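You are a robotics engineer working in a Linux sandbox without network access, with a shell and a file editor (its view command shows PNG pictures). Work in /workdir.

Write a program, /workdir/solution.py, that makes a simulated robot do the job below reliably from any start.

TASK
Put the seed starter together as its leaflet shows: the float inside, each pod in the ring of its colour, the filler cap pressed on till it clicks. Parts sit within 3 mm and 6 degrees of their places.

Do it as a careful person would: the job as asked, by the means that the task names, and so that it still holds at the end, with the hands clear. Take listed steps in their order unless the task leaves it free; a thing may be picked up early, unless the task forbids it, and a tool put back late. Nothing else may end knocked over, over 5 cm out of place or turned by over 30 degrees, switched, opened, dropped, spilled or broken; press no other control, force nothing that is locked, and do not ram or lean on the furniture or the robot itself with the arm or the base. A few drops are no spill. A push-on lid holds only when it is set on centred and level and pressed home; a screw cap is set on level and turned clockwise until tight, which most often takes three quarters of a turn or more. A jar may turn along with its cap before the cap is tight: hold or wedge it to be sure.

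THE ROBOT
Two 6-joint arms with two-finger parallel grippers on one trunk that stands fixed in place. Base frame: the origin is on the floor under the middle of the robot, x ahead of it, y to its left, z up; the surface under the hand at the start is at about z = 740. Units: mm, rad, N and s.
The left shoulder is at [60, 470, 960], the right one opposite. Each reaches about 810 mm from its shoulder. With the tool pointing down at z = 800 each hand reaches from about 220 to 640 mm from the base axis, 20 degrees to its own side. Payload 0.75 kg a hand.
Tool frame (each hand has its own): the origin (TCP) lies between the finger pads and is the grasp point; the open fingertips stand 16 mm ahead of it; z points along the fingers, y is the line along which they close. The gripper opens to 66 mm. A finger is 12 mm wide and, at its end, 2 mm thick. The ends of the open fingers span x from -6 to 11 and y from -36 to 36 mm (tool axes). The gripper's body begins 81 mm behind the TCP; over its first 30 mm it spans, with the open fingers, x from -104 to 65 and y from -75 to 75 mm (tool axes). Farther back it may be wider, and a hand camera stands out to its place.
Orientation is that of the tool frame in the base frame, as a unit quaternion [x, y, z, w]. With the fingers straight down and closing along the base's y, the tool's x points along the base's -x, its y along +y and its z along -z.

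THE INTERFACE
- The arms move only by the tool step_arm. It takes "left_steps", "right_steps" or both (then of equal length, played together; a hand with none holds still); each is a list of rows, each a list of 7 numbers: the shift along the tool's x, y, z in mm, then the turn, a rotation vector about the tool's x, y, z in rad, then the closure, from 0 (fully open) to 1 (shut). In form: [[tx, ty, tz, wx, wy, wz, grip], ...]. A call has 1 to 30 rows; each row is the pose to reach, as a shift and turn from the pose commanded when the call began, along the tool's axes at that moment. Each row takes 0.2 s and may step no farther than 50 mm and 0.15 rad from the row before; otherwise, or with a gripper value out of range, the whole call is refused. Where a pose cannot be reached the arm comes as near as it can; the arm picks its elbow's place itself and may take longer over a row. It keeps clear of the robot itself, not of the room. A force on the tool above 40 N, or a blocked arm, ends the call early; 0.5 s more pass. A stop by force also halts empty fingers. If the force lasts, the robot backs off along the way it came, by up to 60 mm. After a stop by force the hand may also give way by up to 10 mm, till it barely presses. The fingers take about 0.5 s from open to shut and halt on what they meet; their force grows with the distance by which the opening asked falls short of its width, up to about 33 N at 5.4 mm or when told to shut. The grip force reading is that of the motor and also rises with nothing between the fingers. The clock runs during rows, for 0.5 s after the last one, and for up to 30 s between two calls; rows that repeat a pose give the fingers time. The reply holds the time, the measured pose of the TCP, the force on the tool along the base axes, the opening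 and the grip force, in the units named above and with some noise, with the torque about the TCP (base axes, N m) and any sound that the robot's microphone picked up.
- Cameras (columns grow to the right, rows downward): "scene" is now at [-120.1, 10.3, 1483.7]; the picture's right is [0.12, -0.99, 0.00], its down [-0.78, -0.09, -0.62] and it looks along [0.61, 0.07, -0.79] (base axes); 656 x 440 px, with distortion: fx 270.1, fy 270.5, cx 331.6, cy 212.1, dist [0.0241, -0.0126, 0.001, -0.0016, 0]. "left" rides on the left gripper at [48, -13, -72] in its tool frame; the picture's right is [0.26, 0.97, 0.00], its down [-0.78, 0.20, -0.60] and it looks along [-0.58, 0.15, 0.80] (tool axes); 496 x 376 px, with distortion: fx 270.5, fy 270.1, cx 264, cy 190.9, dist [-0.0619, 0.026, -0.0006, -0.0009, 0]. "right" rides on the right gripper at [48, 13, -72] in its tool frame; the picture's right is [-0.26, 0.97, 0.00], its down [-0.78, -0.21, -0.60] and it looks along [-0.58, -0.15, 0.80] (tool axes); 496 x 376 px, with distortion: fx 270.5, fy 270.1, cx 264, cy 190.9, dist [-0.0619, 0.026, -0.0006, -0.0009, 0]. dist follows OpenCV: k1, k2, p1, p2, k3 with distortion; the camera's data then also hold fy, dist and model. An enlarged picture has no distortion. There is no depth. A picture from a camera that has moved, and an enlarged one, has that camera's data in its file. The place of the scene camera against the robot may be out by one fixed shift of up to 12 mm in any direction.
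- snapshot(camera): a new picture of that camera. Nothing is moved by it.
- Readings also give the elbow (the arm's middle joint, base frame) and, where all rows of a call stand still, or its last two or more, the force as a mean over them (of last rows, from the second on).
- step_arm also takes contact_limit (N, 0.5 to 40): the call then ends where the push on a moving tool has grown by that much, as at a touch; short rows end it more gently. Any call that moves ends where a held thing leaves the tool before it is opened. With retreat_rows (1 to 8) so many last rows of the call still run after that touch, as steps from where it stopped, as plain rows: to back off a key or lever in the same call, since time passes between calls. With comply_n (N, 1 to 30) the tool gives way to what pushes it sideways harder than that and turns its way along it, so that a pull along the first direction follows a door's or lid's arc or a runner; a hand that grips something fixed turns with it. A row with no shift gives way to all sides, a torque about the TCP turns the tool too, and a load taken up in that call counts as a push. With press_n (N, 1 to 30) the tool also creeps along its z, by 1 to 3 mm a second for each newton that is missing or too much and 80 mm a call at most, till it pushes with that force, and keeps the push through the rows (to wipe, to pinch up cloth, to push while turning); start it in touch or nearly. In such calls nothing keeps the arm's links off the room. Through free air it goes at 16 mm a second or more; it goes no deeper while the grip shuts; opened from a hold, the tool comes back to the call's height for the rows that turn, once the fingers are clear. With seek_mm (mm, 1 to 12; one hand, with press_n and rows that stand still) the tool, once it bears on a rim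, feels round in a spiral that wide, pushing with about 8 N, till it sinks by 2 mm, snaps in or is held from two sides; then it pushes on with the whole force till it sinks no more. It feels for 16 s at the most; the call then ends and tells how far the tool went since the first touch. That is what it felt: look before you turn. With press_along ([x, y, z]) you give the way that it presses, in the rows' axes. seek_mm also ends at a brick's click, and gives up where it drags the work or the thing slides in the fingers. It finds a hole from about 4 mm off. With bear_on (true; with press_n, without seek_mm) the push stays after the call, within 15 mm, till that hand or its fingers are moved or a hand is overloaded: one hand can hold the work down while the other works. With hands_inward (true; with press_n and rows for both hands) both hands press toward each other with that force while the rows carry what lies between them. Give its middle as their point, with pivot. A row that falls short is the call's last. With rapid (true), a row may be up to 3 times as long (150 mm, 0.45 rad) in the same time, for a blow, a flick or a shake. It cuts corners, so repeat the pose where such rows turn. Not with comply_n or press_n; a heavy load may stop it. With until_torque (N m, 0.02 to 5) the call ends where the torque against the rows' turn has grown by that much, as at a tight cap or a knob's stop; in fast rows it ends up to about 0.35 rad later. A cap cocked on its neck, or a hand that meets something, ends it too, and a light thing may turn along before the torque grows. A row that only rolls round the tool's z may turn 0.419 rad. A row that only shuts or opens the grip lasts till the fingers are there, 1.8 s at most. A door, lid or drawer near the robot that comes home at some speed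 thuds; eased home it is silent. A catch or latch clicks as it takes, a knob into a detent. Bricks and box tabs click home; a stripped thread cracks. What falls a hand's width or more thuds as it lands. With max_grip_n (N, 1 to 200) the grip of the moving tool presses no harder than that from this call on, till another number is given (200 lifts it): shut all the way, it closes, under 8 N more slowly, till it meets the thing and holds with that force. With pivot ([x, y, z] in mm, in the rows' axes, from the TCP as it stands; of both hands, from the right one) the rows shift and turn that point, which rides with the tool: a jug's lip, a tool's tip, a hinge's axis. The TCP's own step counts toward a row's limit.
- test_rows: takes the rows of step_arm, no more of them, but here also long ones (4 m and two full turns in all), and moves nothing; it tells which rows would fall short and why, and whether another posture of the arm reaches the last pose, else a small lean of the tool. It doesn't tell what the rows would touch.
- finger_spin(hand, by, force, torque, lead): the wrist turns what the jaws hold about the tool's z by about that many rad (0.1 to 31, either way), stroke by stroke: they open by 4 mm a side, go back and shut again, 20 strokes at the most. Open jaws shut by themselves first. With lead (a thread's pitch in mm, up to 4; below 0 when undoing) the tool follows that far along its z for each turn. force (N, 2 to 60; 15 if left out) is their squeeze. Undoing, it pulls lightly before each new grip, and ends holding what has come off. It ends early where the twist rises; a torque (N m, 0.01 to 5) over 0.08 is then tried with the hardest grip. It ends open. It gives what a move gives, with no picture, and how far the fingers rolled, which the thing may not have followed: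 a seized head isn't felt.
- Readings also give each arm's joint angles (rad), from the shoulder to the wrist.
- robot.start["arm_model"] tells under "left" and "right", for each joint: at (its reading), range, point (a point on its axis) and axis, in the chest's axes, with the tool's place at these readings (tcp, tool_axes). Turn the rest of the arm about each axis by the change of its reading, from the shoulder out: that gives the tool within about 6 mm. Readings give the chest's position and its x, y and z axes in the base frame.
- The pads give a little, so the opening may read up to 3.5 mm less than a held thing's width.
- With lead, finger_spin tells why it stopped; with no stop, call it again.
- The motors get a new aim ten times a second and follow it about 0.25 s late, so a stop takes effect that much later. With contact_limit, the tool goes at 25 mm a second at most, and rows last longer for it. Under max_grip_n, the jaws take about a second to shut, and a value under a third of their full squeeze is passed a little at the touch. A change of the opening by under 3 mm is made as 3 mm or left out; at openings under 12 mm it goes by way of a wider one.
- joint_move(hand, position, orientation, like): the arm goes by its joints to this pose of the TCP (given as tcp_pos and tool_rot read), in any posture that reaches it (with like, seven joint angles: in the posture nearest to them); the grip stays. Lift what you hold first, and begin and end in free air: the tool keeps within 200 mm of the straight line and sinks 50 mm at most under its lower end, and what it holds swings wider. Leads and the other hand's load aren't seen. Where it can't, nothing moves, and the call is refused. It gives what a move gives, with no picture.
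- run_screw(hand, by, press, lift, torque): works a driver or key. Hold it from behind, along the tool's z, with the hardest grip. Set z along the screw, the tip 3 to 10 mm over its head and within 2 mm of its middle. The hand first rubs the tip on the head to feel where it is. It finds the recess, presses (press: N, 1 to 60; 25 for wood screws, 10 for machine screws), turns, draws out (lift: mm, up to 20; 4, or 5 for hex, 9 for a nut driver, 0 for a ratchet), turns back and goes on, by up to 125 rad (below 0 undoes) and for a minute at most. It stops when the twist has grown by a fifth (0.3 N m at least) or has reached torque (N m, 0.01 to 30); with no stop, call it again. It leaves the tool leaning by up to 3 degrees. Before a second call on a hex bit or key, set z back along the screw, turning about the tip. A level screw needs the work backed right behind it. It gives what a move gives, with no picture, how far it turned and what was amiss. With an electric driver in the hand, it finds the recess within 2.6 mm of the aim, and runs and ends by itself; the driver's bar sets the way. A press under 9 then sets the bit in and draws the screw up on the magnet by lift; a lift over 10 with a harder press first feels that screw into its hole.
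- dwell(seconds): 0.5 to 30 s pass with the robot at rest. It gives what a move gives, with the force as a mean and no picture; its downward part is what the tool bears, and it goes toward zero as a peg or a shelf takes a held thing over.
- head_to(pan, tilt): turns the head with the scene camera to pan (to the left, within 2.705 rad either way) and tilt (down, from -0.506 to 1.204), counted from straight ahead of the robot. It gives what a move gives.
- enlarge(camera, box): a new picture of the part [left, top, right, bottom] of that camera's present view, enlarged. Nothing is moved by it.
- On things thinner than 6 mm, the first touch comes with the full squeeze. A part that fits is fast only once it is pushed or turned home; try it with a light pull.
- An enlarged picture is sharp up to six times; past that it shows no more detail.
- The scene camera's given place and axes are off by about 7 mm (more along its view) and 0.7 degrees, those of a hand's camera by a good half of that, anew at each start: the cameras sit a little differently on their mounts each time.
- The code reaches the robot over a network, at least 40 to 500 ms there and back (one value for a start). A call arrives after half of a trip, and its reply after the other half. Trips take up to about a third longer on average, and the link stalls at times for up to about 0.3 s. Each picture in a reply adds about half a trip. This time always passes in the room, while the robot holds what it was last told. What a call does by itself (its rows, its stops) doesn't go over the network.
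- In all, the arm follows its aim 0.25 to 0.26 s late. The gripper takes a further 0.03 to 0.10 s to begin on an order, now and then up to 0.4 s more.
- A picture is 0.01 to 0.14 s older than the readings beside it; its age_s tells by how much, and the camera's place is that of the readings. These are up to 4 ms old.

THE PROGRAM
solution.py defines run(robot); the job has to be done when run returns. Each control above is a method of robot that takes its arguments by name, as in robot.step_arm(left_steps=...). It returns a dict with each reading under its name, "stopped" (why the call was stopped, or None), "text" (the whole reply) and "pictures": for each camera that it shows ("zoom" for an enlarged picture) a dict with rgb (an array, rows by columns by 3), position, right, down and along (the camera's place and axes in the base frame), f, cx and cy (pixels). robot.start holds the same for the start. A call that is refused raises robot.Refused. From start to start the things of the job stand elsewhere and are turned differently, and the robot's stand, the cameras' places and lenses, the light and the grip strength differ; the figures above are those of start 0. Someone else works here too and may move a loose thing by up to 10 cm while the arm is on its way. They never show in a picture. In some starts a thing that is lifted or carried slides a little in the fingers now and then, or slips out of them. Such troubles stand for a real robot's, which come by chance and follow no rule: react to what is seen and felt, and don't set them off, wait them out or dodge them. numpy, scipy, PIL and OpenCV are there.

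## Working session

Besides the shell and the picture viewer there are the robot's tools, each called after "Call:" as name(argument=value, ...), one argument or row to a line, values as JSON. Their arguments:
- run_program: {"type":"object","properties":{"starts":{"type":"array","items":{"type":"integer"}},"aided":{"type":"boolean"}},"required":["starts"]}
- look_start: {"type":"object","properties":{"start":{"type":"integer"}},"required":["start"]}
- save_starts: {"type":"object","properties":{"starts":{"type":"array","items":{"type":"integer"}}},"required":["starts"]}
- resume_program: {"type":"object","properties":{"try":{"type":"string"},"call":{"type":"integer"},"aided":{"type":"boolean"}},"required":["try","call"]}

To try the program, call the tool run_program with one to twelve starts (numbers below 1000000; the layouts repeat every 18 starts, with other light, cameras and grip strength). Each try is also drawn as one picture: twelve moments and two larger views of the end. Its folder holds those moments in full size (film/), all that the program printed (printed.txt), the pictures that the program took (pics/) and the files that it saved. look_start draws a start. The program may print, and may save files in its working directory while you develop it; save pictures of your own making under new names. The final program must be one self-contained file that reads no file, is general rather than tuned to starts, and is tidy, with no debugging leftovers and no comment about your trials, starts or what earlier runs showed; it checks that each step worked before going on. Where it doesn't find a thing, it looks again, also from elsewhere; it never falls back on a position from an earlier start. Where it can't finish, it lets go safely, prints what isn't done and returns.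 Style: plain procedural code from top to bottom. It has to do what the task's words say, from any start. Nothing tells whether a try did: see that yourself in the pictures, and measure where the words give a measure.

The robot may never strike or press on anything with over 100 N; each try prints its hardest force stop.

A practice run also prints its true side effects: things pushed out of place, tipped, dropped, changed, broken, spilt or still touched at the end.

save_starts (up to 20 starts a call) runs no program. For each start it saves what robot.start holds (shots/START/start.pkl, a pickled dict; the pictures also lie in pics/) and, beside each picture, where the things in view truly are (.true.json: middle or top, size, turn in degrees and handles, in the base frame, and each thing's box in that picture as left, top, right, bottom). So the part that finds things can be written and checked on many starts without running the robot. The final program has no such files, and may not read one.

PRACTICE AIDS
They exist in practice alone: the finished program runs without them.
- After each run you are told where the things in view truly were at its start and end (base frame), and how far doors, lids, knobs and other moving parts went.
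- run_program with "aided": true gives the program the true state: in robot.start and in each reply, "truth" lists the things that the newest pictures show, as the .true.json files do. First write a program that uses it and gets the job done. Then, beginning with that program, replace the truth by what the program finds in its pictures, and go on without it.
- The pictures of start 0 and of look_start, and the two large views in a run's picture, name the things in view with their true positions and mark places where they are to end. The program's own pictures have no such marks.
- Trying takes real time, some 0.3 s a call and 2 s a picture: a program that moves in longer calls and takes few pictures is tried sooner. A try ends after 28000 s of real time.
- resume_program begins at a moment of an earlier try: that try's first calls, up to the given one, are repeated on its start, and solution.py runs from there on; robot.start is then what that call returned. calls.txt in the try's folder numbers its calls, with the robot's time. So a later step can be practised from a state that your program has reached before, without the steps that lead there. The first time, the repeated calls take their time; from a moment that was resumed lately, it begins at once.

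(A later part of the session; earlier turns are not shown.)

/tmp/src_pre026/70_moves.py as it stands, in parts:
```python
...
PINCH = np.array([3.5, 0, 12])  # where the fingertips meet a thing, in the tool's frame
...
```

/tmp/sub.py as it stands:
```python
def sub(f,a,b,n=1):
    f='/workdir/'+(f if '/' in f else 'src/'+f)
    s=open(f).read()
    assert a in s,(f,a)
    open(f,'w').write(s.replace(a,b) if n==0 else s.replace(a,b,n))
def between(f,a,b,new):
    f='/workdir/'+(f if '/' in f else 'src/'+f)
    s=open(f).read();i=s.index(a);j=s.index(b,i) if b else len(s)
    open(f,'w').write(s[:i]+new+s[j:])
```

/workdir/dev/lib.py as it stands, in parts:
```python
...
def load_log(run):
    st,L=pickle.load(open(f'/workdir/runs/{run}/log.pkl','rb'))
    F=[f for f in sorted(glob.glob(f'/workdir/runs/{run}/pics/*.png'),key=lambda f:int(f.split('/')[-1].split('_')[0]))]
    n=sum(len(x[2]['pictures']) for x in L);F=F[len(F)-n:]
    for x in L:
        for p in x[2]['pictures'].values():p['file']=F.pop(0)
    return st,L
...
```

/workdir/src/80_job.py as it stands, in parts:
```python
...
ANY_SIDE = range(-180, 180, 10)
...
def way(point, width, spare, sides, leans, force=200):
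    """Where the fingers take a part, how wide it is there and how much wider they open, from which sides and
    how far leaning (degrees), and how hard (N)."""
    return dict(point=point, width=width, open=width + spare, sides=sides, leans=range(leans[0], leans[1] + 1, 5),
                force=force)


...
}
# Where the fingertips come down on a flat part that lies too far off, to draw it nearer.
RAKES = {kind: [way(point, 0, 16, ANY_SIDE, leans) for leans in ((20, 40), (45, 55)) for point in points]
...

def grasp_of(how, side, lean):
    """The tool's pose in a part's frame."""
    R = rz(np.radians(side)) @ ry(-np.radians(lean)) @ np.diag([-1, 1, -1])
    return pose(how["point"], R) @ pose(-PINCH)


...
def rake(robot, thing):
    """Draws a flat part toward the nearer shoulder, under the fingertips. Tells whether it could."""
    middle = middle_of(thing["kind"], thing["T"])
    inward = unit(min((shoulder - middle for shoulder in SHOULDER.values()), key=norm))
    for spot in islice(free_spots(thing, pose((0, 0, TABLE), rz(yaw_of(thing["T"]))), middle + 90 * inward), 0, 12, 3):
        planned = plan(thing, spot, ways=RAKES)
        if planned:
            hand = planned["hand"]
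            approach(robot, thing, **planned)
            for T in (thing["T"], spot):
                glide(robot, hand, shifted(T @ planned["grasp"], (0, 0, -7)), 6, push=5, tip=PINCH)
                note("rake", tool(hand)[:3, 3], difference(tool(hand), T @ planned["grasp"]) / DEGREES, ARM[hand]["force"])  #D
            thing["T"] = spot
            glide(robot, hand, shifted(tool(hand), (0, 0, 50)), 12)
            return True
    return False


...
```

```bash
cd /workdir; cat > /tmp/e2.py <<'EOF'
exec(open('/tmp/sub.py').read())
between('80_job.py','# Where the fingertips come down','\n\ndef grasp_of','''# Where the fingertips come down on the lamp if it lies too far off to be taken.
RAKES = {"lamp": [way((-5, y, 36), 0, 16, ANY_SIDE, leans) for leans in ((20, 40), (45, 55)) for y in (0, -95, 95)]}
''')
sub('80_job.py','6, push=5, tip=PINCH)','6, push=7, tip=PINCH)')
EOF
python3 /tmp/e2.py; dev/build.sh; rm -rf /tmp/src_028; cp -r src /tmp/src_028
```

```text
(no output)
```

Call:
run_program(
  starts=[58,64,65,66,67,68,69,70,71,72,73,74],
)

```text
start 58: the program ran to its end; ended at 879 s after 662 calls; force stops 0; side effects: none; picture: runs/028_start58/film.png
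truly, at the start (base frame, mm): seed starter tank middle [497.0, 13.0, 782.0], turned -87.0 degrees; level float middle [532.0, -433.0, 790.0], turned -97.0 degrees; grow deck middle [466.0, 345.0, 754.0], turned -78.0 degrees; red seed pod middle [667.0, -302.0, 785.0], turned -92.0 degrees; pod dome middle [391.0, -197.0, 755.0], turned -81.0 degrees; blue seed pod middle [597.0, -368.0, 785.0], turned -92.0 degrees; pod dome middle [457.0, -213.0, 755.0], turned -89.0 degrees; yellow seed pod middle [669.0, -234.0, 785.0], turned -92.0 degrees; pod dome middle [414.0, -329.0, 755.0], turned -61.0 degrees; yellow seed pod middle [599.0, -300.0, 785.0], turned -92.0 degrees; pod dome middle [520.0, -183.0, 755.0], turned -95.0 degrees; red seed pod middle [602.0, -232.0, 785.0], turned -92.0 degrees; pod dome middle [519.0, -252.0, 755.0], turned -100.0 degrees; blue seed pod middle [665.0, -370.0, 785.0], turned -92.0 degrees; pod dome middle [515.0, -352.0, 755.0], turned -82.0 degrees; lamp post middle [649.0, -434.0, 847.0], turned -92.0 degrees
truly, at the end (base frame, mm): seed starter tank middle [347.0, 15.0, 782.0], turned -87.0 degrees; level float middle [374.0, -85.0, 798.0], turned 137.0 degrees; grow deck middle [327.0, 14.0, 831.0], turned -87.0 degrees; red seed pod middle [284.0, 48.0, 816.0], turned -59.0 degrees; pod dome middle [280.0, 114.0, 851.0], turned -153.0 degrees; blue seed pod middle [367.0, 53.0, 816.0], turned 56.0 degrees; pod dome middle [283.0, 47.0, 852.0], turned -146.0 degrees; yellow seed pod middle [370.0, -12.0, 815.0], turned 16.0 degrees; pod dome middle [363.0, 119.0, 851.0], turned 34.0 degrees; yellow seed pod middle [280.0, 115.0, 815.0], turned -93.0 degrees; pod dome middle [288.0, -17.0, 852.0], turned -108.0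 degrees; red seed pod middle [363.0, 119.0, 815.0], turned -115.0 degrees; pod dome middle [371.0, -13.0, 851.0], turned -134.0 degrees; blue seed pod middle [287.0, -18.0, 816.0], turned -15.0 degrees; pod dome middle [367.0, 53.0, 852.0], turned -94.0 degrees; lamp post middle [430.0, 19.0, 883.0], turned -87.0 degrees
Setback: the right arm was stopped: stopped in row 4 (right hand): the held thing left the tool; the commanded pose is now the measured one
Done.

start 64: the program ran to its end; ended at 1041 s after 735 calls; force stops 0; side effects: none; picture: runs/028_start64/film.png
truly, at the start (base frame, mm): seed starter tank middle [511.0, 21.0, 782.0], turned -100.0 degrees; level float middle [439.0, -340.0, 790.0], turned -98.0 degrees; grow deck middle [402.0, 353.0, 754.0], turned -79.0 degrees; red seed pod middle [658.0, -275.0, 785.0], turned -87.0 degrees; pod dome middle [433.0, -196.0, 755.0], turned -103.0 degrees; blue seed pod middle [593.0, -346.0, 785.0], turned -87.0 degrees; pod dome middle [353.0, -268.0, 755.0], turned -62.0 degrees; yellow seed pod middle [655.0, -207.0, 785.0], turned -87.0 degrees; pod dome middle [456.0, -276.0, 755.0], turned -91.0 degrees; yellow seed pod middle [590.0, -278.0, 785.0], turned -87.0 degrees; pod dome middle [504.0, -187.0, 755.0], turned -78.0 degrees; red seed pod middle [587.0, -211.0, 785.0], turned -87.0 degrees; pod dome middle [518.0, -261.0, 755.0], turned -90.0 degrees; blue seed pod middle [661.0, -343.0, 785.0], turned -87.0 degrees; pod dome middle [508.0, -358.0, 755.0], turned -88.0 degrees; lamp post middle [650.0, -408.0, 847.0], turned -87.0 degrees
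truly, at the end (base frame, mm): seed starter tank middle [327.0, 20.0, 782.0], turned -88.0 degrees; level float middle [352.0, -80.0, 798.0], turned -77.0 degrees; grow deck middle [307.0, 18.0, 831.0], turned -88.0 degrees; red seed pod middle [265.0, 54.0, 816.0], turned -49.0 degrees; pod dome middle [347.0, 56.0, 852.0], turned -143.0 degrees; blue seed pod middle [347.0, 56.0, 816.0], turned 11.0 degrees; pod dome middle [346.0, 121.0, 851.0], turned 21.0 degrees; yellow seed pod middle [350.0, -10.0, 815.0], turned 23.0 degrees; pod dome middle [263.0, 120.0, 851.0], turned 21.0 degrees; yellow seed pod middle [262.0, 120.0, 815.0], turned -39.0 degrees; pod dome middle [266.0, -13.0, 852.0], turned -144.0 degrees; red seed pod middle [346.0, 122.0, 815.0], turned -19.0 degrees; pod dome middle [350.0, -10.0, 851.0], turned -17.0 degrees; blue seed pod middle [266.0, -12.0, 816.0], turned -27.0 degrees; pod dome middle [265.0, 55.0, 852.0], turned 4.0 degrees; lamp post middle [410.0, 22.0, 883.0], turned -88.0 degrees
Setback: the dome has swung in the fingers
Done.

start 65: the program ran to its end; ended at 1149 s after 678 calls; force stops 0; side effects: none; picture: runs/028_start65/film.png
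truly, at the start (base frame, mm): seed starter tank middle [529.0, 19.0, 782.0], turned -83.0 degrees; level float middle [376.0, -407.0, 790.0], turned -115.0 degrees; grow deck middle [421.0, 380.0, 754.0], turned -84.0 degrees; red seed pod middle [660.0, -281.0, 785.0], turned -85.0 degrees; pod dome middle [387.0, -186.0, 755.0], turned -94.0 degrees; blue seed pod middle [598.0, -355.0, 785.0], turned -85.0 degrees; pod dome middle [375.0, -269.0, 755.0], turned -76.0 degrees; yellow seed pod middle [654.0, -213.0, 785.0], turned -85.0 degrees; pod dome middle [457.0, -211.0, 755.0], turned -88.0 degrees; yellow seed pod middle [592.0, -287.0, 785.0], turned -85.0 degrees; pod dome middle [518.0, -177.0, 755.0], turned -87.0 degrees; red seed pod middle [587.0, -219.0, 785.0], turned -85.0 degrees; pod dome middle [501.0, -275.0, 755.0], turned -88.0 degrees; blue seed pod middle [666.0, -349.0, 785.0], turned -85.0 degrees; pod dome middle [510.0, -347.0, 755.0], turned -88.0 degrees; lamp post middle [657.0, -414.0, 847.0], turned -85.0 degrees
truly, at the end (base frame, mm): seed starter tank middle [326.0, 18.0, 782.0], turned -88.0 degrees; level float middle [349.0, -80.0, 798.0], turned 119.0 degrees; grow deck middle [306.0, 17.0, 831.0], turned -88.0 degrees; red seed pod middle [262.0, 53.0, 816.0], turned -59.0 degrees; pod dome middle [261.0, 119.0, 851.0], turned -143.0 degrees; blue seed pod middle [346.0, 54.0, 816.0], turned 12.0 degrees; pod dome middle [344.0, 121.0, 851.0], turned 17.0 degrees; yellow seed pod middle [349.0, -11.0, 815.0], turned 22.0 degrees; pod dome middle [262.0, 53.0, 852.0], turned -129.0 degrees; yellow seed pod middle [261.0, 119.0, 815.0], turned -29.0 degrees; pod dome middle [265.0, -14.0, 852.0], turned -96.0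 degrees; red seed pod middle [345.0, 121.0, 815.0], turned -17.0 degrees; pod dome middle [350.0, -11.0, 851.0], turned -15.0 degrees; blue seed pod middle [265.0, -14.0, 816.0], turned -30.0 degrees; pod dome middle [346.0, 54.0, 852.0], turned 20.0 degrees; lamp post middle [409.0, 20.0, 883.0], turned -88.0 degrees
Done.

start 66: the program ran to its end; ended at 916 s after 778 calls; force stops 1, the hardest at 40 N; side effects: none; picture: runs/028_start66/film.png
truly, at the start (base frame, mm): seed starter tank middle [577.0, 22.0, 782.0], turned -86.0 degrees; level float middle [533.0, -360.0, 790.0], turned -59.0 degrees; grow deck middle [389.0, 352.0, 754.0], turned -91.0 degrees; red seed pod middle [668.0, -276.0, 785.0], turned -87.0 degrees; pod dome middle [421.0, -112.0, 755.0], turned -78.0 degrees; blue seed pod middle [604.0, -348.0, 785.0], turned -87.0 degrees; pod dome middle [332.0, -205.0, 755.0], turned -66.0 degrees; yellow seed pod middle [664.0, -208.0, 785.0], turned -87.0 degrees; pod dome middle [455.0, -312.0, 755.0], turned -96.0 degrees; yellow seed pod middle [600.0, -280.0, 785.0], turned -87.0 degrees; pod dome middle [517.0, -183.0, 755.0], turned -59.0 degrees; red seed pod middle [596.0, -212.0, 785.0], turned -87.0 degrees; pod dome middle [437.0, -209.0, 755.0], turned -74.0 degrees; blue seed pod middle [672.0, -344.0, 785.0], turned -87.0 degrees; pod dome middle [523.0, -288.0, 755.0], turned -73.0 degrees; lamp post middle [661.0, -409.0, 847.0], turned -87.0 degrees
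truly, at the end (base frame, mm): seed starter tank middle [334.0, 20.0, 782.0], turned -88.0 degrees; level float middle [359.0, -80.0, 798.0], turned -29.0 degrees; grow deck middle [314.0, 19.0, 831.0], turned -88.0 degrees; red seed pod middle [270.0, 55.0, 816.0], turned 97.0 degrees; pod dome middle [268.0, 119.0, 851.0], turned 175.0 degrees; blue seed pod middle [273.0, -11.0, 816.0], turned 162.0 degrees; pod dome middle [352.0, 123.0, 851.0], turned -118.0 degrees; yellow seed pod middle [358.0, -9.0, 815.0], turned -109.0 degrees; pod dome middle [354.0, 58.0, 852.0], turned 4.0 degrees; yellow seed pod middle [268.0, 120.0, 815.0], turned 116.0 degrees; pod dome middle [273.0, -11.0, 852.0], turned -48.0 degrees; red seed pod middle [353.0, 123.0, 815.0], turned -56.0 degrees; pod dome middle [270.0, 54.0, 852.0], turned -94.0 degrees; blue seed pod middle [355.0, 58.0, 816.0], turned -95.0 degrees; pod dome middle [358.0, -9.0, 851.0], turned -33.0 degrees; lamp post middle [417.0, 24.0, 883.0], turned -88.0 degrees
Setback: the right arm was stopped: stopped in row 1 (right hand): the force on the tool passed its limit at 40 N (the readings are from after the stop); the commanded pose is now the measured one
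Done.

start 67: the program ran to its end; ended at 1051 s after 803 calls; force stops 0; side effects: none; picture: runs/028_start67/film.png
truly, at the start (base frame, mm): seed starter tank middle [568.0, 14.0, 782.0], turned -83.0 degrees; level float middle [440.0, -362.0, 790.0], turned -70.0 degrees; grow deck middle [401.0, 349.0, 754.0], turned -104.0 degrees; red seed pod middle [667.0, -308.0, 785.0], turned -94.0 degrees; pod dome middle [383.0, -174.0, 755.0], turned -94.0 degrees; blue seed pod middle [595.0, -371.0, 785.0], turned -94.0 degrees; pod dome middle [455.0, -265.0, 755.0], turned -101.0 degrees; yellow seed pod middle [672.0, -240.0, 785.0], turned -94.0 degrees; pod dome middle [324.0, -280.0, 755.0], turned -81.0 degrees; yellow seed pod middle [599.0, -303.0, 785.0], turned -94.0 degrees; pod dome middle [506.0, -190.0, 755.0], turned -93.0 degrees; red seed pod middle [604.0, -235.0, 785.0], turned -94.0 degrees; pod dome middle [521.0, -258.0, 755.0], turned -100.0 degrees; blue seed pod middle [663.0, -376.0, 785.0], turned -94.0 degrees; pod dome middle [520.0, -339.0, 755.0], turned -99.0 degrees; lamp post middle [644.0, -438.0, 847.0], turned -94.0 degrees
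truly, at the end (base frame, mm): seed starter tank middle [331.0, 19.0, 782.0], turned -88.0 degrees; level float middle [354.0, -81.0, 798.0], turned -109.0 degrees; grow deck middle [311.0, 19.0, 831.0], turned -88.0 degrees; red seed pod middle [268.0, 54.0, 816.0], turned -62.0 degrees; pod dome middle [265.0, 121.0, 851.0], turned -124.0 degrees; blue seed pod middle [351.0, 57.0, 816.0], turned 12.0 degrees; pod dome middle [351.0, 57.0, 852.0], turned 1.0 degrees; yellow seed pod middle [354.0, -9.0, 815.0], turned 9.0 degrees; pod dome middle [350.0, 123.0, 851.0], turned 12.0 degrees; yellow seed pod middle [265.0, 120.0, 815.0], turned -37.0 degrees; pod dome middle [269.0, -11.0, 852.0], turned -60.0 degrees; red seed pod middle [349.0, 123.0, 815.0], turned -28.0 degrees; pod dome middle [354.0, -8.0, 851.0], turned -29.0 degrees; blue seed pod middle [270.0, -11.0, 816.0], turned -31.0 degrees; pod dome middle [268.0, 55.0, 852.0], turned -22.0 degrees; lamp post middle [414.0, 22.0, 883.0], turned -88.0 degrees
Setback: the right arm was stopped: stopped in row 4 (right hand): the held thing left the tool; the commanded pose is now the measured one
Setback: the lamp has swung in the fingers
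Done.

start 68: the program ran to its end; ended at 1110 s after 710 calls; force stops 0; side effects: none; picture: runs/028_start68/film.png
truly, at the start (base frame, mm): seed starter tank middle [568.0, 30.0, 782.0], turned -93.0 degrees; level float middle [540.0, -376.0, 790.0], turned -95.0 degrees; grow deck middle [456.0, 342.0, 754.0], turned -85.0 degrees; red seed pod middle [676.0, -253.0, 785.0], turned -90.0 degrees; pod dome middle [409.0, -126.0, 755.0], turned -58.0 degrees; blue seed pod middle [607.0, -320.0, 785.0], turned -90.0 degrees; pod dome middle [360.0, -214.0, 755.0], turned -92.0 degrees; yellow seed pod middle [676.0, -185.0, 785.0], turned -90.0 degrees; pod dome middle [333.0, -316.0, 755.0], turned -62.0 degrees; yellow seed pod middle [608.0, -252.0, 785.0], turned -90.0 degrees; pod dome middle [479.0, -163.0, 755.0], turned -92.0 degrees; red seed pod middle [608.0, -184.0, 785.0], turned -90.0 degrees; pod dome middle [506.0, -263.0, 755.0], turned -66.0 degrees; blue seed pod middle [675.0, -321.0, 785.0], turned -90.0 degrees; pod dome middle [434.0, -341.0, 755.0], turned -68.0 degrees; lamp post middle [661.0, -385.0, 847.0], turned -90.0 degrees
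truly, at the end (base frame, mm): seed starter tank middle [325.0, 16.0, 782.0], turned -88.0 degrees; level float middle [350.0, -84.0, 798.0], turned -54.0 degrees; grow deck middle [305.0, 14.0, 831.0], turned -88.0 degrees; red seed pod middle [263.0, 50.0, 816.0], turned -59.0 degrees; pod dome middle [349.0, -14.0, 851.0], turned -47.0 degrees; blue seed pod middle [347.0, 53.0, 816.0], turned 12.0 degrees; pod dome middle [260.0, 117.0, 851.0], turned -128.0 degrees; yellow seed pod middle [349.0, -14.0, 815.0], turned 14.0 degrees; pod dome middle [345.0, 119.0, 851.0], turned 39.0 degrees; yellow seed pod middle [260.0, 117.0, 815.0], turned -47.0 degrees; pod dome middle [262.0, 50.0, 852.0], turned -83.0 degrees; red seed pod middle [344.0, 119.0, 815.0], turned -28.0 degrees; pod dome middle [265.0, -15.0, 852.0], turned 47.0 degrees; blue seed pod middle [265.0, -15.0, 816.0], turned -36.0 degrees; pod dome middle [346.0, 53.0, 852.0], turned 40.0 degrees; lamp post middle [409.0, 18.0, 883.0], turned -88.0 degrees
Done.

start 69: the program ran to its end; ended at 1732 s after 881 calls; force stops 1, the hardest at 40 N; side effects: ss dome3 is still touched; picture: runs/028_start69/film.png
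truly, at the start (base frame, mm): seed starter tank middle [530.0, 15.0, 782.0], turned -89.0 degrees; level float middle [506.0, -431.0, 790.0], turned -71.0 degrees; grow deck middle [359.0, 337.0, 754.0], turned -74.0 degrees; red seed pod middle [671.0, -299.0, 785.0], turned -88.0 degrees; pod dome middle [454.0, -194.0, 755.0], turned -100.0 degrees; blue seed pod middle [606.0, -370.0, 785.0], turned -88.0 degrees; pod dome middle [388.0, -217.0, 755.0], turned -76.0 degrees; yellow seed pod middle [669.0, -232.0, 785.0], turned -88.0 degrees; pod dome middle [393.0, -298.0, 755.0], turned -117.0 degrees; yellow seed pod middle [603.0, -302.0, 785.0], turned -88.0 degrees; pod dome middle [520.0, -177.0, 755.0], turned -80.0 degrees; red seed pod middle [601.0, -234.0, 785.0], turned -88.0 degrees; pod dome middle [517.0, -269.0, 755.0], turned -99.0 degrees; blue seed pod middle [674.0, -367.0, 785.0], turned -88.0 degrees; pod dome middle [520.0, -347.0, 755.0], turned -122.0 degrees; lamp post middle [662.0, -432.0, 847.0], turned -88.0 degrees
truly, at the end (base frame, mm): seed starter tank middle [330.0, 13.0, 782.0], turned -88.0 degrees; level float middle [354.0, -87.0, 798.0], turned 143.0 degrees; grow deck middle [310.0, 12.0, 831.0], turned -88.0 degrees; red seed pod middle [267.0, 47.0, 816.0], turned -26.0 degrees; pod dome middle [267.0, 46.0, 852.0], turned -146.0 degrees; blue seed pod middle [351.0, 51.0, 816.0], turned -58.0 degrees; pod dome middle [266.0, 113.0, 851.0], turned -122.0 degrees; yellow seed pod middle [353.0, -16.0, 815.0], turned -86.0 degrees; pod dome middle [348.0, 116.0, 851.0], turned -140.0 degrees; yellow seed pod middle [265.0, 114.0, 815.0], turned -37.0 degrees; pod dome middle [128.0, -132.0, 854.0], turned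 109.0 degrees; red seed pod middle [349.0, 117.0, 815.0], turned -22.0 degrees; pod dome middle [353.0, -16.0, 851.0], turned -19.0 degrees; blue seed pod middle [269.0, -18.0, 816.0], turned -28.0 degrees; pod dome middle [351.0, 51.0, 852.0], turned -151.0 degrees; lamp post middle [662.0, -432.0, 847.0], turned -88.0 degrees
Setback: the right arm was stopped: stopped in row 5 (right hand): the force on the tool passed its limit at 40 N (the readings are from after the stop); the commanded pose is now the measured one
Setback: no dome can be taken to its place
Setback: no dome can be taken to its place
Setback: the dome is not where it was
Setback: no dome can be taken to its place
Setback: no dome can be taken to its place
Setback: no dome can be taken to its place
Setback: no dome can be taken to its place
Setback: no dome can be taken to its place
Setback: no dome can be taken to its place
Setback: no dome can be taken to its place
Setback: no dome can be taken to its place
Setback: no dome can be taken to its place
Setback: the dome is not where it was
Setback: the dome is not where it was
Setback: no dome can be taken to its place
Setback: no dome can be taken to its place
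Setback: no dome can be taken to its place
Setback: no dome can be taken to its place
Setback: no dome can be taken to its place
Setback: no dome can be taken to its place
Setback: no dome can be taken to its place
Setback: no dome can be taken to its place
Setback: the dome is not where it was
Not done: dome, post, lamp

start 70: the program ran to its end; ended at 971 s after 739 calls; force stops 2, the hardest at 40 N; side effects: none; picture: runs/028_start70/film.png
truly, at the start (base frame, mm): seed starter tank middle [530.0, 26.0, 782.0], turned -91.0 degrees; level float middle [425.0, -362.0, 790.0], turned -70.0 degrees; grow deck middle [402.0, 334.0, 754.0], turned -88.0 degrees; red seed pod middle [670.0, -299.0, 785.0], turned -94.0 degrees; pod dome middle [367.0, -163.0, 755.0], turned -122.0 degrees; blue seed pod middle [597.0, -363.0, 785.0], turned -94.0 degrees; pod dome middle [407.0, -265.0, 755.0], turned -93.0 degrees; yellow seed pod middle [674.0, -231.0, 785.0], turned -94.0 degrees; pod dome middle [335.0, -319.0, 755.0], turned -94.0 degrees; yellow seed pod middle [602.0, -295.0, 785.0], turned -94.0 degrees; pod dome middle [477.0, -195.0, 755.0], turned -99.0 degrees; red seed pod middle [606.0, -227.0, 785.0], turned -94.0 degrees; pod dome middle [514.0, -267.0, 755.0], turned -90.0 degrees; blue seed pod middle [665.0, -367.0, 785.0], turned -94.0 degrees; pod dome middle [490.0, -341.0, 755.0], turned -66.0 degrees; lamp post middle [647.0, -430.0, 847.0], turned -94.0 degrees
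truly, at the end (base frame, mm): seed starter tank middle [347.0, 14.0, 782.0], turned -88.0 degrees; level float middle [370.0, -86.0, 798.0], turned 79.0 degrees; grow deck middle [327.0, 14.0, 831.0], turned -88.0 degrees; red seed pod middle [284.0, 50.0, 816.0], turned 42.0 degrees; pod dome middle [367.0, 53.0, 852.0], turned -171.0 degrees; blue seed pod middle [368.0, 52.0, 816.0], turned -15.0 degrees; pod dome middle [282.0, 115.0, 851.0], turned -123.0 degrees; yellow seed pod middle [370.0, -14.0, 815.0], turned -55.0 degrees; pod dome middle [365.0, 118.0, 851.0], turned -132.0 degrees; yellow seed pod middle [282.0, 116.0, 815.0], turned 175.0 degrees; pod dome middle [287.0, -16.0, 852.0], turned 1.0 degrees; red seed pod middle [366.0, 118.0, 815.0], turned -124.0 degrees; pod dome middle [369.0, -14.0, 851.0], turned -40.0 degrees; blue seed pod middle [287.0, -16.0, 816.0], turned -8.0 degrees; pod dome middle [284.0, 50.0, 852.0], turned 26.0 degrees; lamp post middle [430.0, 16.0, 883.0], turned -88.0 degrees
Setback: the right arm was stopped: stopped in row 1 (right hand): the force on the tool passed its limit at 40 N (the readings are from after the stop); the commanded pose is now the measured one
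Setback: the right arm was stopped: stopped in row 7 (right hand): the force on the tool passed its limit at 40 N (the readings are from after the stop); the commanded pose is now the measured one
Done.

start 71: the program ran to its end; ended at 814 s after 682 calls; force stops 0; side effects: none; picture: runs/028_start71/film.png
truly, at the start (base frame, mm): seed starter tank middle [528.0, 16.0, 782.0], turned -95.0 degrees; level float middle [507.0, -451.0, 790.0], turned -77.0 degrees; grow deck middle [381.0, 343.0, 754.0], turned -92.0 degrees; red seed pod middle [666.0, -293.0, 785.0], turned -90.0 degrees; pod dome middle [347.0, -62.0, 755.0], turned -81.0 degrees; blue seed pod middle [598.0, -361.0, 785.0], turned -90.0 degrees; pod dome middle [390.0, -200.0, 755.0], turned -98.0 degrees; yellow seed pod middle [667.0, -225.0, 785.0], turned -90.0 degrees; pod dome middle [453.0, -330.0, 755.0], turned -82.0 degrees; yellow seed pod middle [598.0, -293.0, 785.0], turned -90.0 degrees; pod dome middle [507.0, -176.0, 755.0], turned -86.0 degrees; red seed pod middle [599.0, -225.0, 785.0], turned -90.0 degrees; pod dome middle [519.0, -250.0, 755.0], turned -65.0 degrees; blue seed pod middle [666.0, -361.0, 785.0], turned -90.0 degrees; pod dome middle [518.0, -352.0, 755.0], turned -88.0 degrees; lamp post middle [651.0, -425.0, 847.0], turned -90.0 degrees
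truly, at the end (base frame, mm): seed starter tank middle [328.0, 13.0, 782.0], turned -89.0 degrees; level float middle [351.0, -86.0, 798.0], turned 105.0 degrees; grow deck middle [308.0, 12.0, 831.0], turned -89.0 degrees; red seed pod middle [265.0, 49.0, 816.0], turned -60.0 degrees; pod dome middle [350.0, 115.0, 851.0], turned 100.0 degrees; blue seed pod middle [349.0, 49.0, 816.0], turned 10.0 degrees; pod dome middle [349.0, 49.0, 852.0], turned -147.0 degrees; yellow seed pod middle [350.0, -17.0, 815.0], turned 22.0 degrees; pod dome middle [265.0, 115.0, 851.0], turned 28.0 degrees; yellow seed pod middle [265.0, 115.0, 815.0], turned -38.0 degrees; pod dome middle [265.0, -17.0, 852.0], turned -95.0 degrees; red seed pod middle [349.0, 115.0, 815.0], turned -30.0 degrees; pod dome middle [350.0, -16.0, 851.0], turned 7.0 degrees; blue seed pod middle [265.0, -17.0, 816.0], turned -39.0 degrees; pod dome middle [264.0, 49.0, 852.0], turned -7.0 degrees; lamp post middle [411.0, 14.0, 883.0], turned -89.0 degrees
Done.

start 72: the program ran to its end; ended at 858 s after 720 calls; force stops 0; side effects: none; picture: runs/028_start72/film.png
truly, at the start (base frame, mm): seed starter tank middle [515.0, 39.0, 782.0], turned -92.0 degrees; level float middle [514.0, -439.0, 790.0], turned -103.0 degrees; grow deck middle [448.0, 371.0, 754.0], turned -72.0 degrees; red seed pod middle [667.0, -244.0, 785.0], turned -94.0 degrees; pod dome middle [453.0, -148.0, 755.0], turned -92.0 degrees; blue seed pod middle [594.0, -306.0, 785.0], turned -94.0 degrees; pod dome middle [423.0, -213.0, 755.0], turned -98.0 degrees; yellow seed pod middle [672.0, -176.0, 785.0], turned -94.0 degrees; pod dome middle [452.0, -328.0, 755.0], turned -94.0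 degrees; yellow seed pod middle [599.0, -238.0, 785.0], turned -94.0 degrees; pod dome middle [518.0, -185.0, 755.0], turned -90.0 degrees; red seed pod middle [604.0, -171.0, 785.0], turned -94.0 degrees; pod dome middle [495.0, -252.0, 755.0], turned -86.0 degrees; blue seed pod middle [662.0, -311.0, 785.0], turned -94.0 degrees; pod dome middle [520.0, -348.0, 755.0], turned -89.0 degrees; lamp post middle [643.0, -374.0, 847.0], turned -94.0 degrees
truly, at the end (base frame, mm): seed starter tank middle [341.0, 15.0, 782.0], turned -88.0 degrees; level float middle [367.0, -84.0, 798.0], turned -57.0 degrees; grow deck middle [322.0, 13.0, 831.0], turned -88.0 degrees; red seed pod middle [279.0, 48.0, 816.0], turned -49.0 degrees; pod dome middle [360.0, 119.0, 851.0], turned 84.0 degrees; blue seed pod middle [363.0, 52.0, 816.0], turned 12.0 degrees; pod dome middle [363.0, 51.0, 852.0], turned -136.0 degrees; yellow seed pod middle [364.0, -15.0, 815.0], turned -120.0 degrees; pod dome middle [277.0, 115.0, 851.0], turned 28.0 degrees; yellow seed pod middle [276.0, 115.0, 815.0], turned -44.0 degrees; pod dome middle [281.0, -19.0, 852.0], turned -97.0 degrees; red seed pod middle [360.0, 118.0, 815.0], turned -32.0 degrees; pod dome middle [365.0, -15.0, 851.0], turned -34.0 degrees; blue seed pod middle [281.0, -18.0, 816.0], turned -59.0 degrees; pod dome middle [279.0, 48.0, 852.0], turned 8.0 degrees; lamp post middle [424.0, 18.0, 883.0], turned -88.0 degrees
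Done.

start 73: the program ran to its end; ended at 998 s after 551 calls; force stops 0; side effects: none; picture: runs/028_start73/film.png
truly, at the start (base frame, mm): seed starter tank middle [552.0, 34.0, 782.0], turned -89.0 degrees; level float middle [510.0, -457.0, 790.0], turned -108.0 degrees; grow deck middle [408.0, 348.0, 754.0], turned -86.0 degrees; red seed pod middle [667.0, -297.0, 785.0], turned -94.0 degrees; pod dome middle [384.0, -75.0, 755.0], turned -77.0 degrees; blue seed pod middle [595.0, -360.0, 785.0], turned -94.0 degrees; pod dome middle [333.0, -238.0, 755.0], turned -54.0 degrees; yellow seed pod middle [672.0, -229.0, 785.0], turned -94.0 degrees; pod dome middle [429.0, -339.0, 755.0], turned -79.0 degrees; yellow seed pod middle [600.0, -292.0, 785.0], turned -94.0 degrees; pod dome middle [424.0, -193.0, 755.0], turned -111.0 degrees; red seed pod middle [605.0, -224.0, 785.0], turned -94.0 degrees; pod dome middle [515.0, -268.0, 755.0], turned -95.0 degrees; blue seed pod middle [663.0, -365.0, 785.0], turned -94.0 degrees; pod dome middle [508.0, -338.0, 755.0], turned -89.0 degrees; lamp post middle [644.0, -428.0, 847.0], turned -94.0 degrees
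truly, at the end (base frame, mm): seed starter tank middle [343.0, 25.0, 782.0], turned -88.0 degrees; level float middle [368.0, -75.0, 798.0], turned 22.0 degrees; grow deck middle [323.0, 23.0, 831.0], turned -88.0 degrees; red seed pod middle [279.0, 58.0, 816.0], turned -55.0 degrees; pod dome middle [511.0, -191.0, 755.0], turned -46.0 degrees; blue seed pod middle [364.0, 61.0, 816.0], turned 13.0 degrees; pod dome middle [333.0, -238.0, 755.0], turned -54.0 degrees; yellow seed pod middle [366.0, -4.0, 816.0], turned -117.0 degrees; pod dome middle [429.0, -339.0, 755.0], turned -79.0 degrees; yellow seed pod middle [277.0, 124.0, 816.0], turned -48.0 degrees; pod dome middle [424.0, -193.0, 755.0], turned -111.0 degrees; red seed pod middle [361.0, 128.0, 816.0], turned -18.0 degrees; pod dome middle [515.0, -268.0, 755.0], turned -95.0 degrees; blue seed pod middle [797.0, -301.0, 760.0], turned -111.0 degrees; pod dome middle [508.0, -338.0, 755.0], turned -89.0 degrees; lamp post middle [643.0, -428.0, 847.0], turned -93.0 degrees
Setback: the right arm was stopped: stopped in row 4 (right hand): the held thing left the tool; the commanded pose is now the measured one
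Setback: the right arm was stopped: stopped in row 8 (right hand): the held thing left the tool; the commanded pose is now the measured one
Setback: no pod can be taken to its place
Setback: no pod can be taken to its place
Setback: no pod can be taken to its place
Setback: no pod can be taken to its place
Setback: no pod can be taken to its place
Setback: no pod can be taken to its place
Setback: no pod can be taken to its place
Setback: no pod can be taken to its place
Setback: no pod can be taken to its place
Setback: no pod can be taken to its place
Setback: no pod can be taken to its place
Setback: no pod can be taken to its place
Setback: no pod can be taken to its place
Setback: no pod can be taken to its place
Setback: no pod can be taken to its place
Setback: no pod can be taken to its place
Setback: no pod can be taken to its place
Setback: no pod can be taken to its place
Setback: no pod can be taken to its place
Setback: no pod can be taken to its place
Setback: no pod can be taken to its place
Setback: no pod can be taken to its place
Not done: blue pod, dome, dome, dome, dome, dome, dome, post, lamp

start 74: the program ran to its end; ended at 835 s after 734 calls; force stops 0; side effects: none; picture: runs/028_start74/film.png
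truly, at the start (base frame, mm): seed starter tank middle [531.0, 20.0, 782.0], turned -94.0 degrees; level float middle [459.0, -356.0, 790.0], turned -73.0 degrees; grow deck middle [467.0, 386.0, 754.0], turned -88.0 degrees; red seed pod middle [676.0, -253.0, 785.0], turned -90.0 degrees; pod dome middle [440.0, -172.0, 755.0], turned -81.0 degrees; blue seed pod middle [608.0, -321.0, 785.0], turned -90.0 degrees; pod dome middle [349.0, -248.0, 755.0], turned -82.0 degrees; yellow seed pod middle [677.0, -185.0, 785.0], turned -90.0 degrees; pod dome middle [360.0, -343.0, 755.0], turned -69.0 degrees; yellow seed pod middle [608.0, -253.0, 785.0], turned -90.0 degrees; pod dome middle [511.0, -199.0, 755.0], turned -84.0 degrees; red seed pod middle [609.0, -185.0, 785.0], turned -90.0 degrees; pod dome middle [468.0, -265.0, 755.0], turned -75.0 degrees; blue seed pod middle [676.0, -321.0, 785.0], turned -90.0 degrees; pod dome middle [535.0, -350.0, 755.0], turned -118.0 degrees; lamp post middle [661.0, -385.0, 847.0], turned -90.0 degrees
truly, at the end (base frame, mm): seed starter tank middle [334.0, 24.0, 782.0], turned -87.0 degrees; level float middle [359.0, -76.0, 798.0], turned 48.0 degrees; grow deck middle [314.0, 22.0, 831.0], turned -87.0 degrees; red seed pod middle [270.0, 56.0, 816.0], turned -59.0 degrees; pod dome middle [271.0, 57.0, 852.0], turned -113.0 degrees; blue seed pod middle [355.0, 61.0, 816.0], turned 13.0 degrees; pod dome middle [269.0, 124.0, 851.0], turned -110.0 degrees; yellow seed pod middle [357.0, -6.0, 815.0], turned -117.0 degrees; pod dome middle [350.0, 127.0, 851.0], turned 43.0 degrees; yellow seed pod middle [268.0, 123.0, 815.0], turned -49.0 degrees; pod dome middle [272.0, -10.0, 852.0], turned 178.0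 degrees; red seed pod middle [351.0, 127.0, 815.0], turned -21.0 degrees; pod dome middle [354.0, 61.0, 852.0], turned -103.0 degrees; blue seed pod middle [273.0, -9.0, 816.0], turned -55.0 degrees; pod dome middle [356.0, -6.0, 851.0], turned -135.0 degrees; lamp post middle [417.0, 26.0, 883.0], turned -87.0 degrees
Setback: the right arm was stopped: stopped in row 1 (right hand): the held thing left the tool; the commanded pose is now the measured one
Setback: the right arm was stopped: stopped in row 4 (right hand): the held thing left the tool; the commanded pose is now the measured one
Setback: the dome has swung in the fingers
Done.
```

```bash
cd /workdir; for s in 66 69 70; do echo == $s; grep -n -B9 -A3 "passed its limit" runs/028_start$s/notes.txt | grep -v SETBACK | cut -c1-230; done
```

```text
== 66
384-[368 413s]   slides (150)
385-[368 413s] observe [-0.2 -0.0 0.1 0.0 0.2 -0.0] [-0.1 0.0 0.0 0.0 0.0 -0.0] [0.0 0.0 0.0 -0.0 0.0 -0.0] ((0.74 185) (0.00 0) (0.80 67) (0.83 318) (0.88 250) (0.93 251))
386-[368 413s] lined [0.2 -0.8 -0.1 -0.2 -0.3 0.1]
387-[369 415s] enter (0.62 36.88 0.38) [-0.2 2.0 2.8]
388-[370 417s] down (1.14 -0.15 0.77) [-0.7 -1.5 9.8]
389-[372 417s] locate 1 [2.3 0.6] [0.0 0.5 -0.1 0.2 -0.1 0.1] 0.78 311
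390-[372 417s]   slides (97)
391-[372 417s] observe [-0.2 -0.6 -0.1 -0.1 0.0 0.1] [0.0 -0.0 -0.0 0.0 -0.0 -0.0] [-0.4 -0.8 -0.1 -0.0 -0.0 -0.1] ((0.89 104) (0.00 0) (0.45 77) (0.90 284) (0.80 195) (0.95 278))
392-[372 417s] seen 0.34 -0.35 0.32
393:[374 420s] !! step_arm stopped in row 1 (right hand): the force on the tool passed its limit at 40 N (the readings are from after the stop); the commanded pose is now the measured one (stopped in row 1 (right hand): the force 
395-[375 421s] travel right [464.6 -465.8 1046.6] height 902.24 spare 0 (-1 199)
396-[382 426s] assembly [1.7 -1.7 -0.0 -0.1 0.0 -0.7] 0.39 0.81 2.28 True
397-[382 426s] lost from its seat blue pod 0.00 nan
== 69
621-[579 647s] assembly [0.0 0.0 0.0 -0.0 0.0 0.0] 0.80 0.80 1.00 False
622-[580 647s] locate 1 [2.2 0.6] [-0.4 0.4 -0.5 -0.1 0.0 -0.0] 0.90 623
623-[580 647s]   slides (107)
624-[580 647s] observe [0.0 -0.1 0.2 0.1 0.2 -0.0] [-0.0 0.1 0.0 0.4 -0.0 -0.0] [0.3 0.2 -0.2 -0.2 0.0 0.0] ((0.81 114) (0.00 0) (0.83 106) (0.85 461) (0.77 340) (0.76 462) (1.00 66) (1.00 31))
625-[582 650s]   settle [-0.0 -0.3 -1.2 -0.1 -0.1 -0.1]
626-[584 650s] locate 1 [2.1 0.6] [0.1 0.0 -0.4 -0.2 -0.3 0.1] 0.92 633
627-[584 650s]   slides (111)
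628-[584 650s] observe [-0.1 -0.0 0.3 0.1 0.1 0.0] [-0.0 0.0 0.0 0.0 0.0 0.0] [0.0 -0.0 -0.0 -0.0 0.0 0.0] ((0.81 133) (0.00 0) (0.78 109) (0.86 462) (0.82 393) (0.76 362) (1.00 25) (0.00 0))
629-[584 650s] lined [-0.1 -0.3 -0.7 -0.0 -0.7 -0.2]
630:[585 653s] !! step_arm stopped in row 5 (right hand): the force on the tool passed its limit at 40 N (the readings are from after the stop); the commanded pose is now the measured one (stopped in row 5 (right hand): the force 
632-[587 655s] travel right [483.1 -459.5 1045.4] height 894.30 spare 0 (1 197)
633-[594 659s] assembly [2.4 -1.2 0.0 0.0 -0.0 0.7] 0.44 0.72 1.73 True
634-[594 659s] fallen? ([182.1 -144.6 737.5] 0.83 20 1.00)
== 70
369-[350 448s]   slides (146 97 96 98 96 96)
370-[350 448s] observe [-0.1 -0.1 0.3 0.1 0.3 0.1] [-0.0 -0.0 0.0 -0.0 -0.0 0.0] [-0.2 -0.0 0.2 -0.0 0.0 -0.1] ((0.67 170) (0.00 0) (0.66 75) (0.90 268) (0.77 262) (0.95 250))
371-[350 448s] lined [-1.7 1.0 -0.1 0.0 0.3 0.0]
372-[351 450s] enter (0.82 37.78 0.07) [0.1 1.3 2.5]
373-[352 452s] down (1.45 -0.32 0.93) [-1.1 -0.6 9.1]
374-[354 452s] locate 5 [2.3 0.6] [-0.2 0.5 0.1 -0.3 -0.0 0.2] 0.75 334
375-[354 452s]   slides (88)
376-[354 452s] observe [0.7 -0.2 -0.1 0.2 -0.1 -0.2] [0.1 -0.0 0.0 -0.0 -0.1 0.0] [0.4 -0.0 0.3 -0.0 0.1 0.2] ((0.80 93) (0.00 0) (0.51 96) (0.88 310) (0.70 169) (0.96 272))
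377-[354 452s] seen 0.95 -0.53 0.30
378:[356 457s] !! step_arm stopped in row 1 (right hand): the force on the tool passed its limit at 40 N (the readings are from after the stop); the commanded pose is now the measured one (stopped in row 1 (right hand): the force 
380-[357 458s] travel right [455.2 -474.1 1046.0] height 873.66 spare -2.25 (-1 185)
381-[364 463s] assembly [4.3 -0.9 0.0 -0.0 -0.0 -1.1] 0.23 0.75 4.02 True
382-[364 463s] state 364
--
397-[376 487s] locate 8 [2.3 0.6] [-0.6 -2.6 -0.4 1.4 -0.8 -0.0] 0.68 474
398-[376 487s]   slides (104)
399-[376 487s] observe [-0.0 0.9 -0.5 -1.4 0.3 -0.3] [-0.0 0.0 -0.0 0.0 0.0 0.0] [-0.4 1.6 -0.1 0.0 0.0 -0.1] ((0.94 108) (0.00 0) (0.48 173) (0.89 499) (0.87 219) (0.85 431))
400-[377 491s]   settle [-0.1 0.0 0.0 0.1 0.0 0.2]
401-[379 491s] locate 8 [1.4 0.5] [0.3 0.7 0.8 -0.2 0.1 -0.1] 0.61 461
402-[379 491s]   slides (107)
403-[379 491s] observe [0.7 0.2 -1.0 0.2 -0.2 0.1] [0.0 -0.0 -0.0 -0.0 -0.0 0.0] [0.5 0.2 -0.3 0.0 -0.0 -0.0] ((0.95 109) (0.00 0) (0.43 108) (0.87 487) (0.84 230) (0.82 364))
404-[379 491s] lined [-0.7 -0.8 -0.0 -0.0 0.1 0.2]
405-[380 494s] enter (0.71 36.42 0.09) [0.6 1.8 2.5]
406:[381 497s] !! step_arm stopped in row 7 (right hand): the force on the tool passed its limit at 40 N (the readings are from after the stop); the commanded pose is now the measured one (stopped in row 7 (right hand): the force 
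408-[383 500s] travel right [454.8 -473.9 1044.9] height 926.94 spare 0 (8 168)
409-[390 504s] assembly [-1.5 -6.6 -0.0 0.0 0.0 -0.1] 0.08 0.78 12.83 True
410-[390 504s] state 390
```

```bash
cd /workdir; cat > /tmp/d1.py <<'EOF'
exec(open('/workdir/dev/lib.py').read())
run=sys.argv[1];st,L=load_log(run)
for k in range(int(sys.argv[2]),int(sys.argv[3])):
    n,a,r=L[k]
    if n in('snapshot','enlarge'):continue
    rows=a.get('right_steps') or a.get('left_steps')
    h='right' if 'right_steps' in a or a.get('hand')=='right' else 'left'
    print(k,n,{x:y for x,y in a.items() if 'steps' not in x and x not in('like','orientation','position')},len(rows or []),np.array(rows[-1]) if rows else '')
    print('    ',r['clock'],np.array(r[h+'_tcp_pos']),np.array(r[h+'_contact_force']),np.array(r[h+'_moment']),r[h+'_finger_gap'],r[h+'_gripper_force'],np.round(r[h+'_joint angles'],3).tolist(), r['text'].split('\n')[-1][:150] if r['stopped'] else '')
EOF
python3 /tmp/d1.py 028_start66 367 376; python3 /tmp/d1.py 028_start69 580 588; python3 /tmp/d1.py 028_start70 350 358;python3 /tmp/d1.py 028_start70 376 384; cat dev/show.py
```

```text
368 step_arm {} 5 [ 7.21  0.28 12.02  0.   -0.    0.    1.  ]
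     415.3 [283.8 -27.5 876.8] [-0.2  2.   2.8] [-0.09  0.04 -0.08] 42.6 12.8 [1.325, 0.527, 0.0, 1.553, -0.677, 1.058, 1.634] 
369 step_arm {} 7 [27.06  0.18 33.42  0.01  0.02  0.01  1.  ]
     417.3 [285.  -28.6 840.2] [-0.7 -1.5  9.8] [-0.29 -0.06 -0.15] 42.6 12.3 [1.321, 0.592, 0.0, 1.58, -0.709, 0.99, 1.705] 
372 step_arm {} 2 [-0.74  0.24 -0.99 -0.   -0.   -0.    1.  ]
     419.0 [285.  -28.5 840.2] [1.1 1.7 8.3] [-0.31 -0.04 -0.09] 42.6 12.8 [1.321, 0.592, 0.0, 1.58, -0.71, 0.988, 1.705] 
373 step_arm {'max_grip_n': 200} 1 [0.   0.   0.   0.   0.   0.   0.11]
     420.2 [279.7 -26.2 840.4] [ 0.4 -2.5 -0.4] [0.08 0.   0.03] 58.8 0.0 [1.332, 0.588, 0.0, 1.585, -0.71, 0.984, 1.702] stopped in row 1 (right hand): the force on the tool passed its limit at 40 N (the readings are from after the stop); the commanded pose is now the me
374 joint_move {'hand': 'right'} 0 
     421.0 [278.3 -29.2 840.2] [-0.1  0.7 -0.7] [ 0.17 -0.02  0.08] 58.5 0.0 [1.333, 0.586, 0.0, 1.585, -0.7, 0.998, 1.686] 
375 step_arm {} 21 [-251.46 -459.29  -61.33   -0.05    0.44    0.04    0.11]
     426.0 [ 466.1 -469.9 1048.4] [ 0.2  0.3 -3.3] [-0.05 -0.12  0.  ] 58.8 0.2 [-0.002, 0.089, 0.0, 1.503, 0.003, 1.449, -0.003] 
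580 step_arm {} 4 [-0.09  2.97 17.12  0.03 -0.01 -0.    1.  ]
     649.5 [269.1 -18.4 879.7] [-2.2 -5.9  0.5] [-0.15  0.13  0.  ] 41.7 7.6 [1.192, 0.538, 0.0, 1.41, -0.152, 1.129, 0.932] 
581 step_arm {} 2 [ 5.24 -1.85 12.09  0.01  0.01 -0.    1.  ]
     650.5 [268.7 -17.9 871.6] [0.7 0.2 1.8] [-0.14  0.    0.02] 41.7 7.7 [1.192, 0.548, 0.0, 1.421, -0.148, 1.11, 0.927] 
584 step_arm {} 5 [ 1.12 -0.11 12.4   0.01 -0.01  0.    1.  ]
     652.9 [267.2 -17.2 861.8] [1.4 3.2 0.5] [-0.13  0.02 -0.01] 33.0 0.0 [1.196, 0.562, 0.0, 1.429, -0.154, 1.087, 0.935] stopped in row 5 (right hand): the force on the tool passed its limit at 40 N (the readings are from after the stop); the commanded pose is now the me
585 joint_move {'hand': 'right'} 0 
     653.7 [266.  -20.4 862.2] [ 0.6  0.8 -0.1] [-0.03  0.03 -0.01] 21.0 0.1 [1.196, 0.562, 0.0, 1.428, -0.152, 1.108, 0.93] 
586 step_arm {'max_grip_n': 200} 1 [ 0.    0.    0.   -0.    0.   -0.    0.44]
     654.6 [265.7 -21.3 862.3] [-1.8 -4.1 -0.1] [ 0.14 -0.04  0.05] 37.2 0.0 [1.196, 0.562, 0.0, 1.428, -0.152, 1.112, 0.93] 
587 step_arm {} 19 [ -65.72 -498.92 -160.92    0.01    0.03    0.33    0.44]
     659.1 [ 466.7 -469.  1047.3] [6.5 0.5 1.1] [-0.09 -0.19 -0.03] 37.2 0.0 [0.003, 0.096, 0.0, 1.499, 0.0, 1.454, 0.0] 
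350 step_arm {} 5 [ 9.02 -0.04 10.67  0.    0.   -0.    1.  ]
     450.4 [274.1  -5.4 876.6] [0.1 1.3 2.5] [-0.13 -0.01 -0.09] 42.8 14.0 [1.381, 0.55, 0.0, 1.557, -0.808, 1.011, 1.81] 
351 step_arm {} 7 [31.51 -4.81 31.15  0.01  0.03  0.01  1.  ]
     452.4 [273.4  -7.6 838.4] [-1.1 -0.6  9.1] [-0.06 -0.08 -0.12] 42.8 14.1 [1.377, 0.618, 0.0, 1.574, -0.829, 0.958, 1.897] 
354 step_arm {} 2 [-1.52  1.1  -1.34 -0.   -0.    0.    1.  ]
     455.1 [273.5  -7.6 838.4] [-1.3 -5.1  9.3] [ 0.09 -0.05 -0.01] 42.7 13.7 [1.377, 0.618, 0.0, 1.576, -0.829, 0.958, 1.897] 
355 step_arm {'max_grip_n': 200} 1 [ 0.   -0.    0.    0.    0.    0.    0.11]
     456.8 [271.1  -4.1 838.8] [ 0.3  3.8 -0.6] [-0.11  0.02 -0.13] 58.8 0.0 [1.382, 0.621, 0.0, 1.567, -0.829, 0.956, 1.897] stopped in row 1 (right hand): the force on the tool passed its limit at 40 N (the readings are from after the stop); the commanded pose is now the me
356 joint_move {'hand': 'right'} 0 
     457.6 [271.2  -6.9 839.1] [-0.1 -0.9 -1.1] [0.19 0.09 0.16] 58.5 0.0 [1.381, 0.62, 0.0, 1.567, -0.817, 0.972, 1.88] 
357 step_arm {} 21 [-300.53 -455.68  -64.89    0.04    0.53   -0.02    0.11]
     462.6 [ 468.3 -469.  1048.8] [ 0.8  0.8 -3.4] [-0.05 -0.16  0.01] 58.7 0.1 [0.002, 0.096, 0.0, 1.492, 0.003, 1.452, -0.007] 
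376 step_arm {} 3 [ 2.52  0.97 18.44 -0.01 -0.   -0.01  1.  ]
     490.8 [286.5  -4.1 893.3] [-0.2  1.3  2.4] [-0.2   0.03  0.  ] 42.7 13.3 [1.127, 0.511, 0.0, 1.412, -0.03, 1.03, 0.115] 
379 step_arm {} 5 [ 3.57  0.01 13.55  0.    0.    0.    1.  ]
     494.5 [286.6  -4.8 878.7] [0.6 1.8 2.5] [-0.19  0.   -0.05] 42.7 14.0 [1.127, 0.527, 0.0, 1.435, -0.03, 0.991, 0.115] 
380 step_arm {} 7 [10.64 -0.46 39.98  0.01  0.01 -0.    1.  ]
     497.1 [286.5  -7.3 840.7] [-1.3 -2.1  1.7] [0.21 0.   0.04] 42.5 13.4 [1.126, 0.579, 0.0, 1.482, -0.031, 0.899, 0.119] stopped in row 7 (right hand): the force on the tool passed its limit at 40 N (the readings are from after the stop); the commanded pose is now the me
381 joint_move {'hand': 'right'} 0 
     498.0 [285.3 -10.7 840.7] [ 0.  -0.2 -0.3] [ 0.13 -0.06  0.03] 42.6 13.3 [1.124, 0.579, 0.0, 1.48, -0.031, 0.92, 0.119] 
382 step_arm {} 6 [-14.25  -0.37 -66.5   -0.    -0.03   0.     1.  ]
     499.8 [285.7  -9.6 895.6] [ 0.5  1.6 -3.4] [ 0.12 -0.13  0.01] 42.5 12.8 [1.124, 0.508, 0.0, 1.405, -0.028, 1.068, 0.115] 
383 step_arm {} 18 [ 267.71 -393.58 -201.37    0.17    0.07    1.01    1.  ]
     504.1 [ 467.5 -470.8 1048.4] [7.3 0.7 0.1] [ 0.04 -0.17 -0.02] 42.5 12.6 [-0.002, 0.086, 0.0, 1.508, 0.0, 1.435, -0.005] 
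# show.py run call [call...]  (call = one less than the number in the notes)
exec(open('/workdir/dev/lib.py').read())
run=sys.argv[1];ims=[];raw='raw' in sys.argv
for c in [a for a in sys.argv[2:] if a!='raw']:
    v,items=kept(run,int(c));im=draw(v,[] if raw else items,scale=2)
    im=cv2.resize(im,(800,int(800*im.shape[0]/im.shape[1])),interpolation=cv2.INTER_AREA)
    cv2.putText(im,c,(5,25),0,0.8,(0,255,255),2);ims.append(im)
sheet(ims,2 if len(ims)<5 else 3,width=1800)
```

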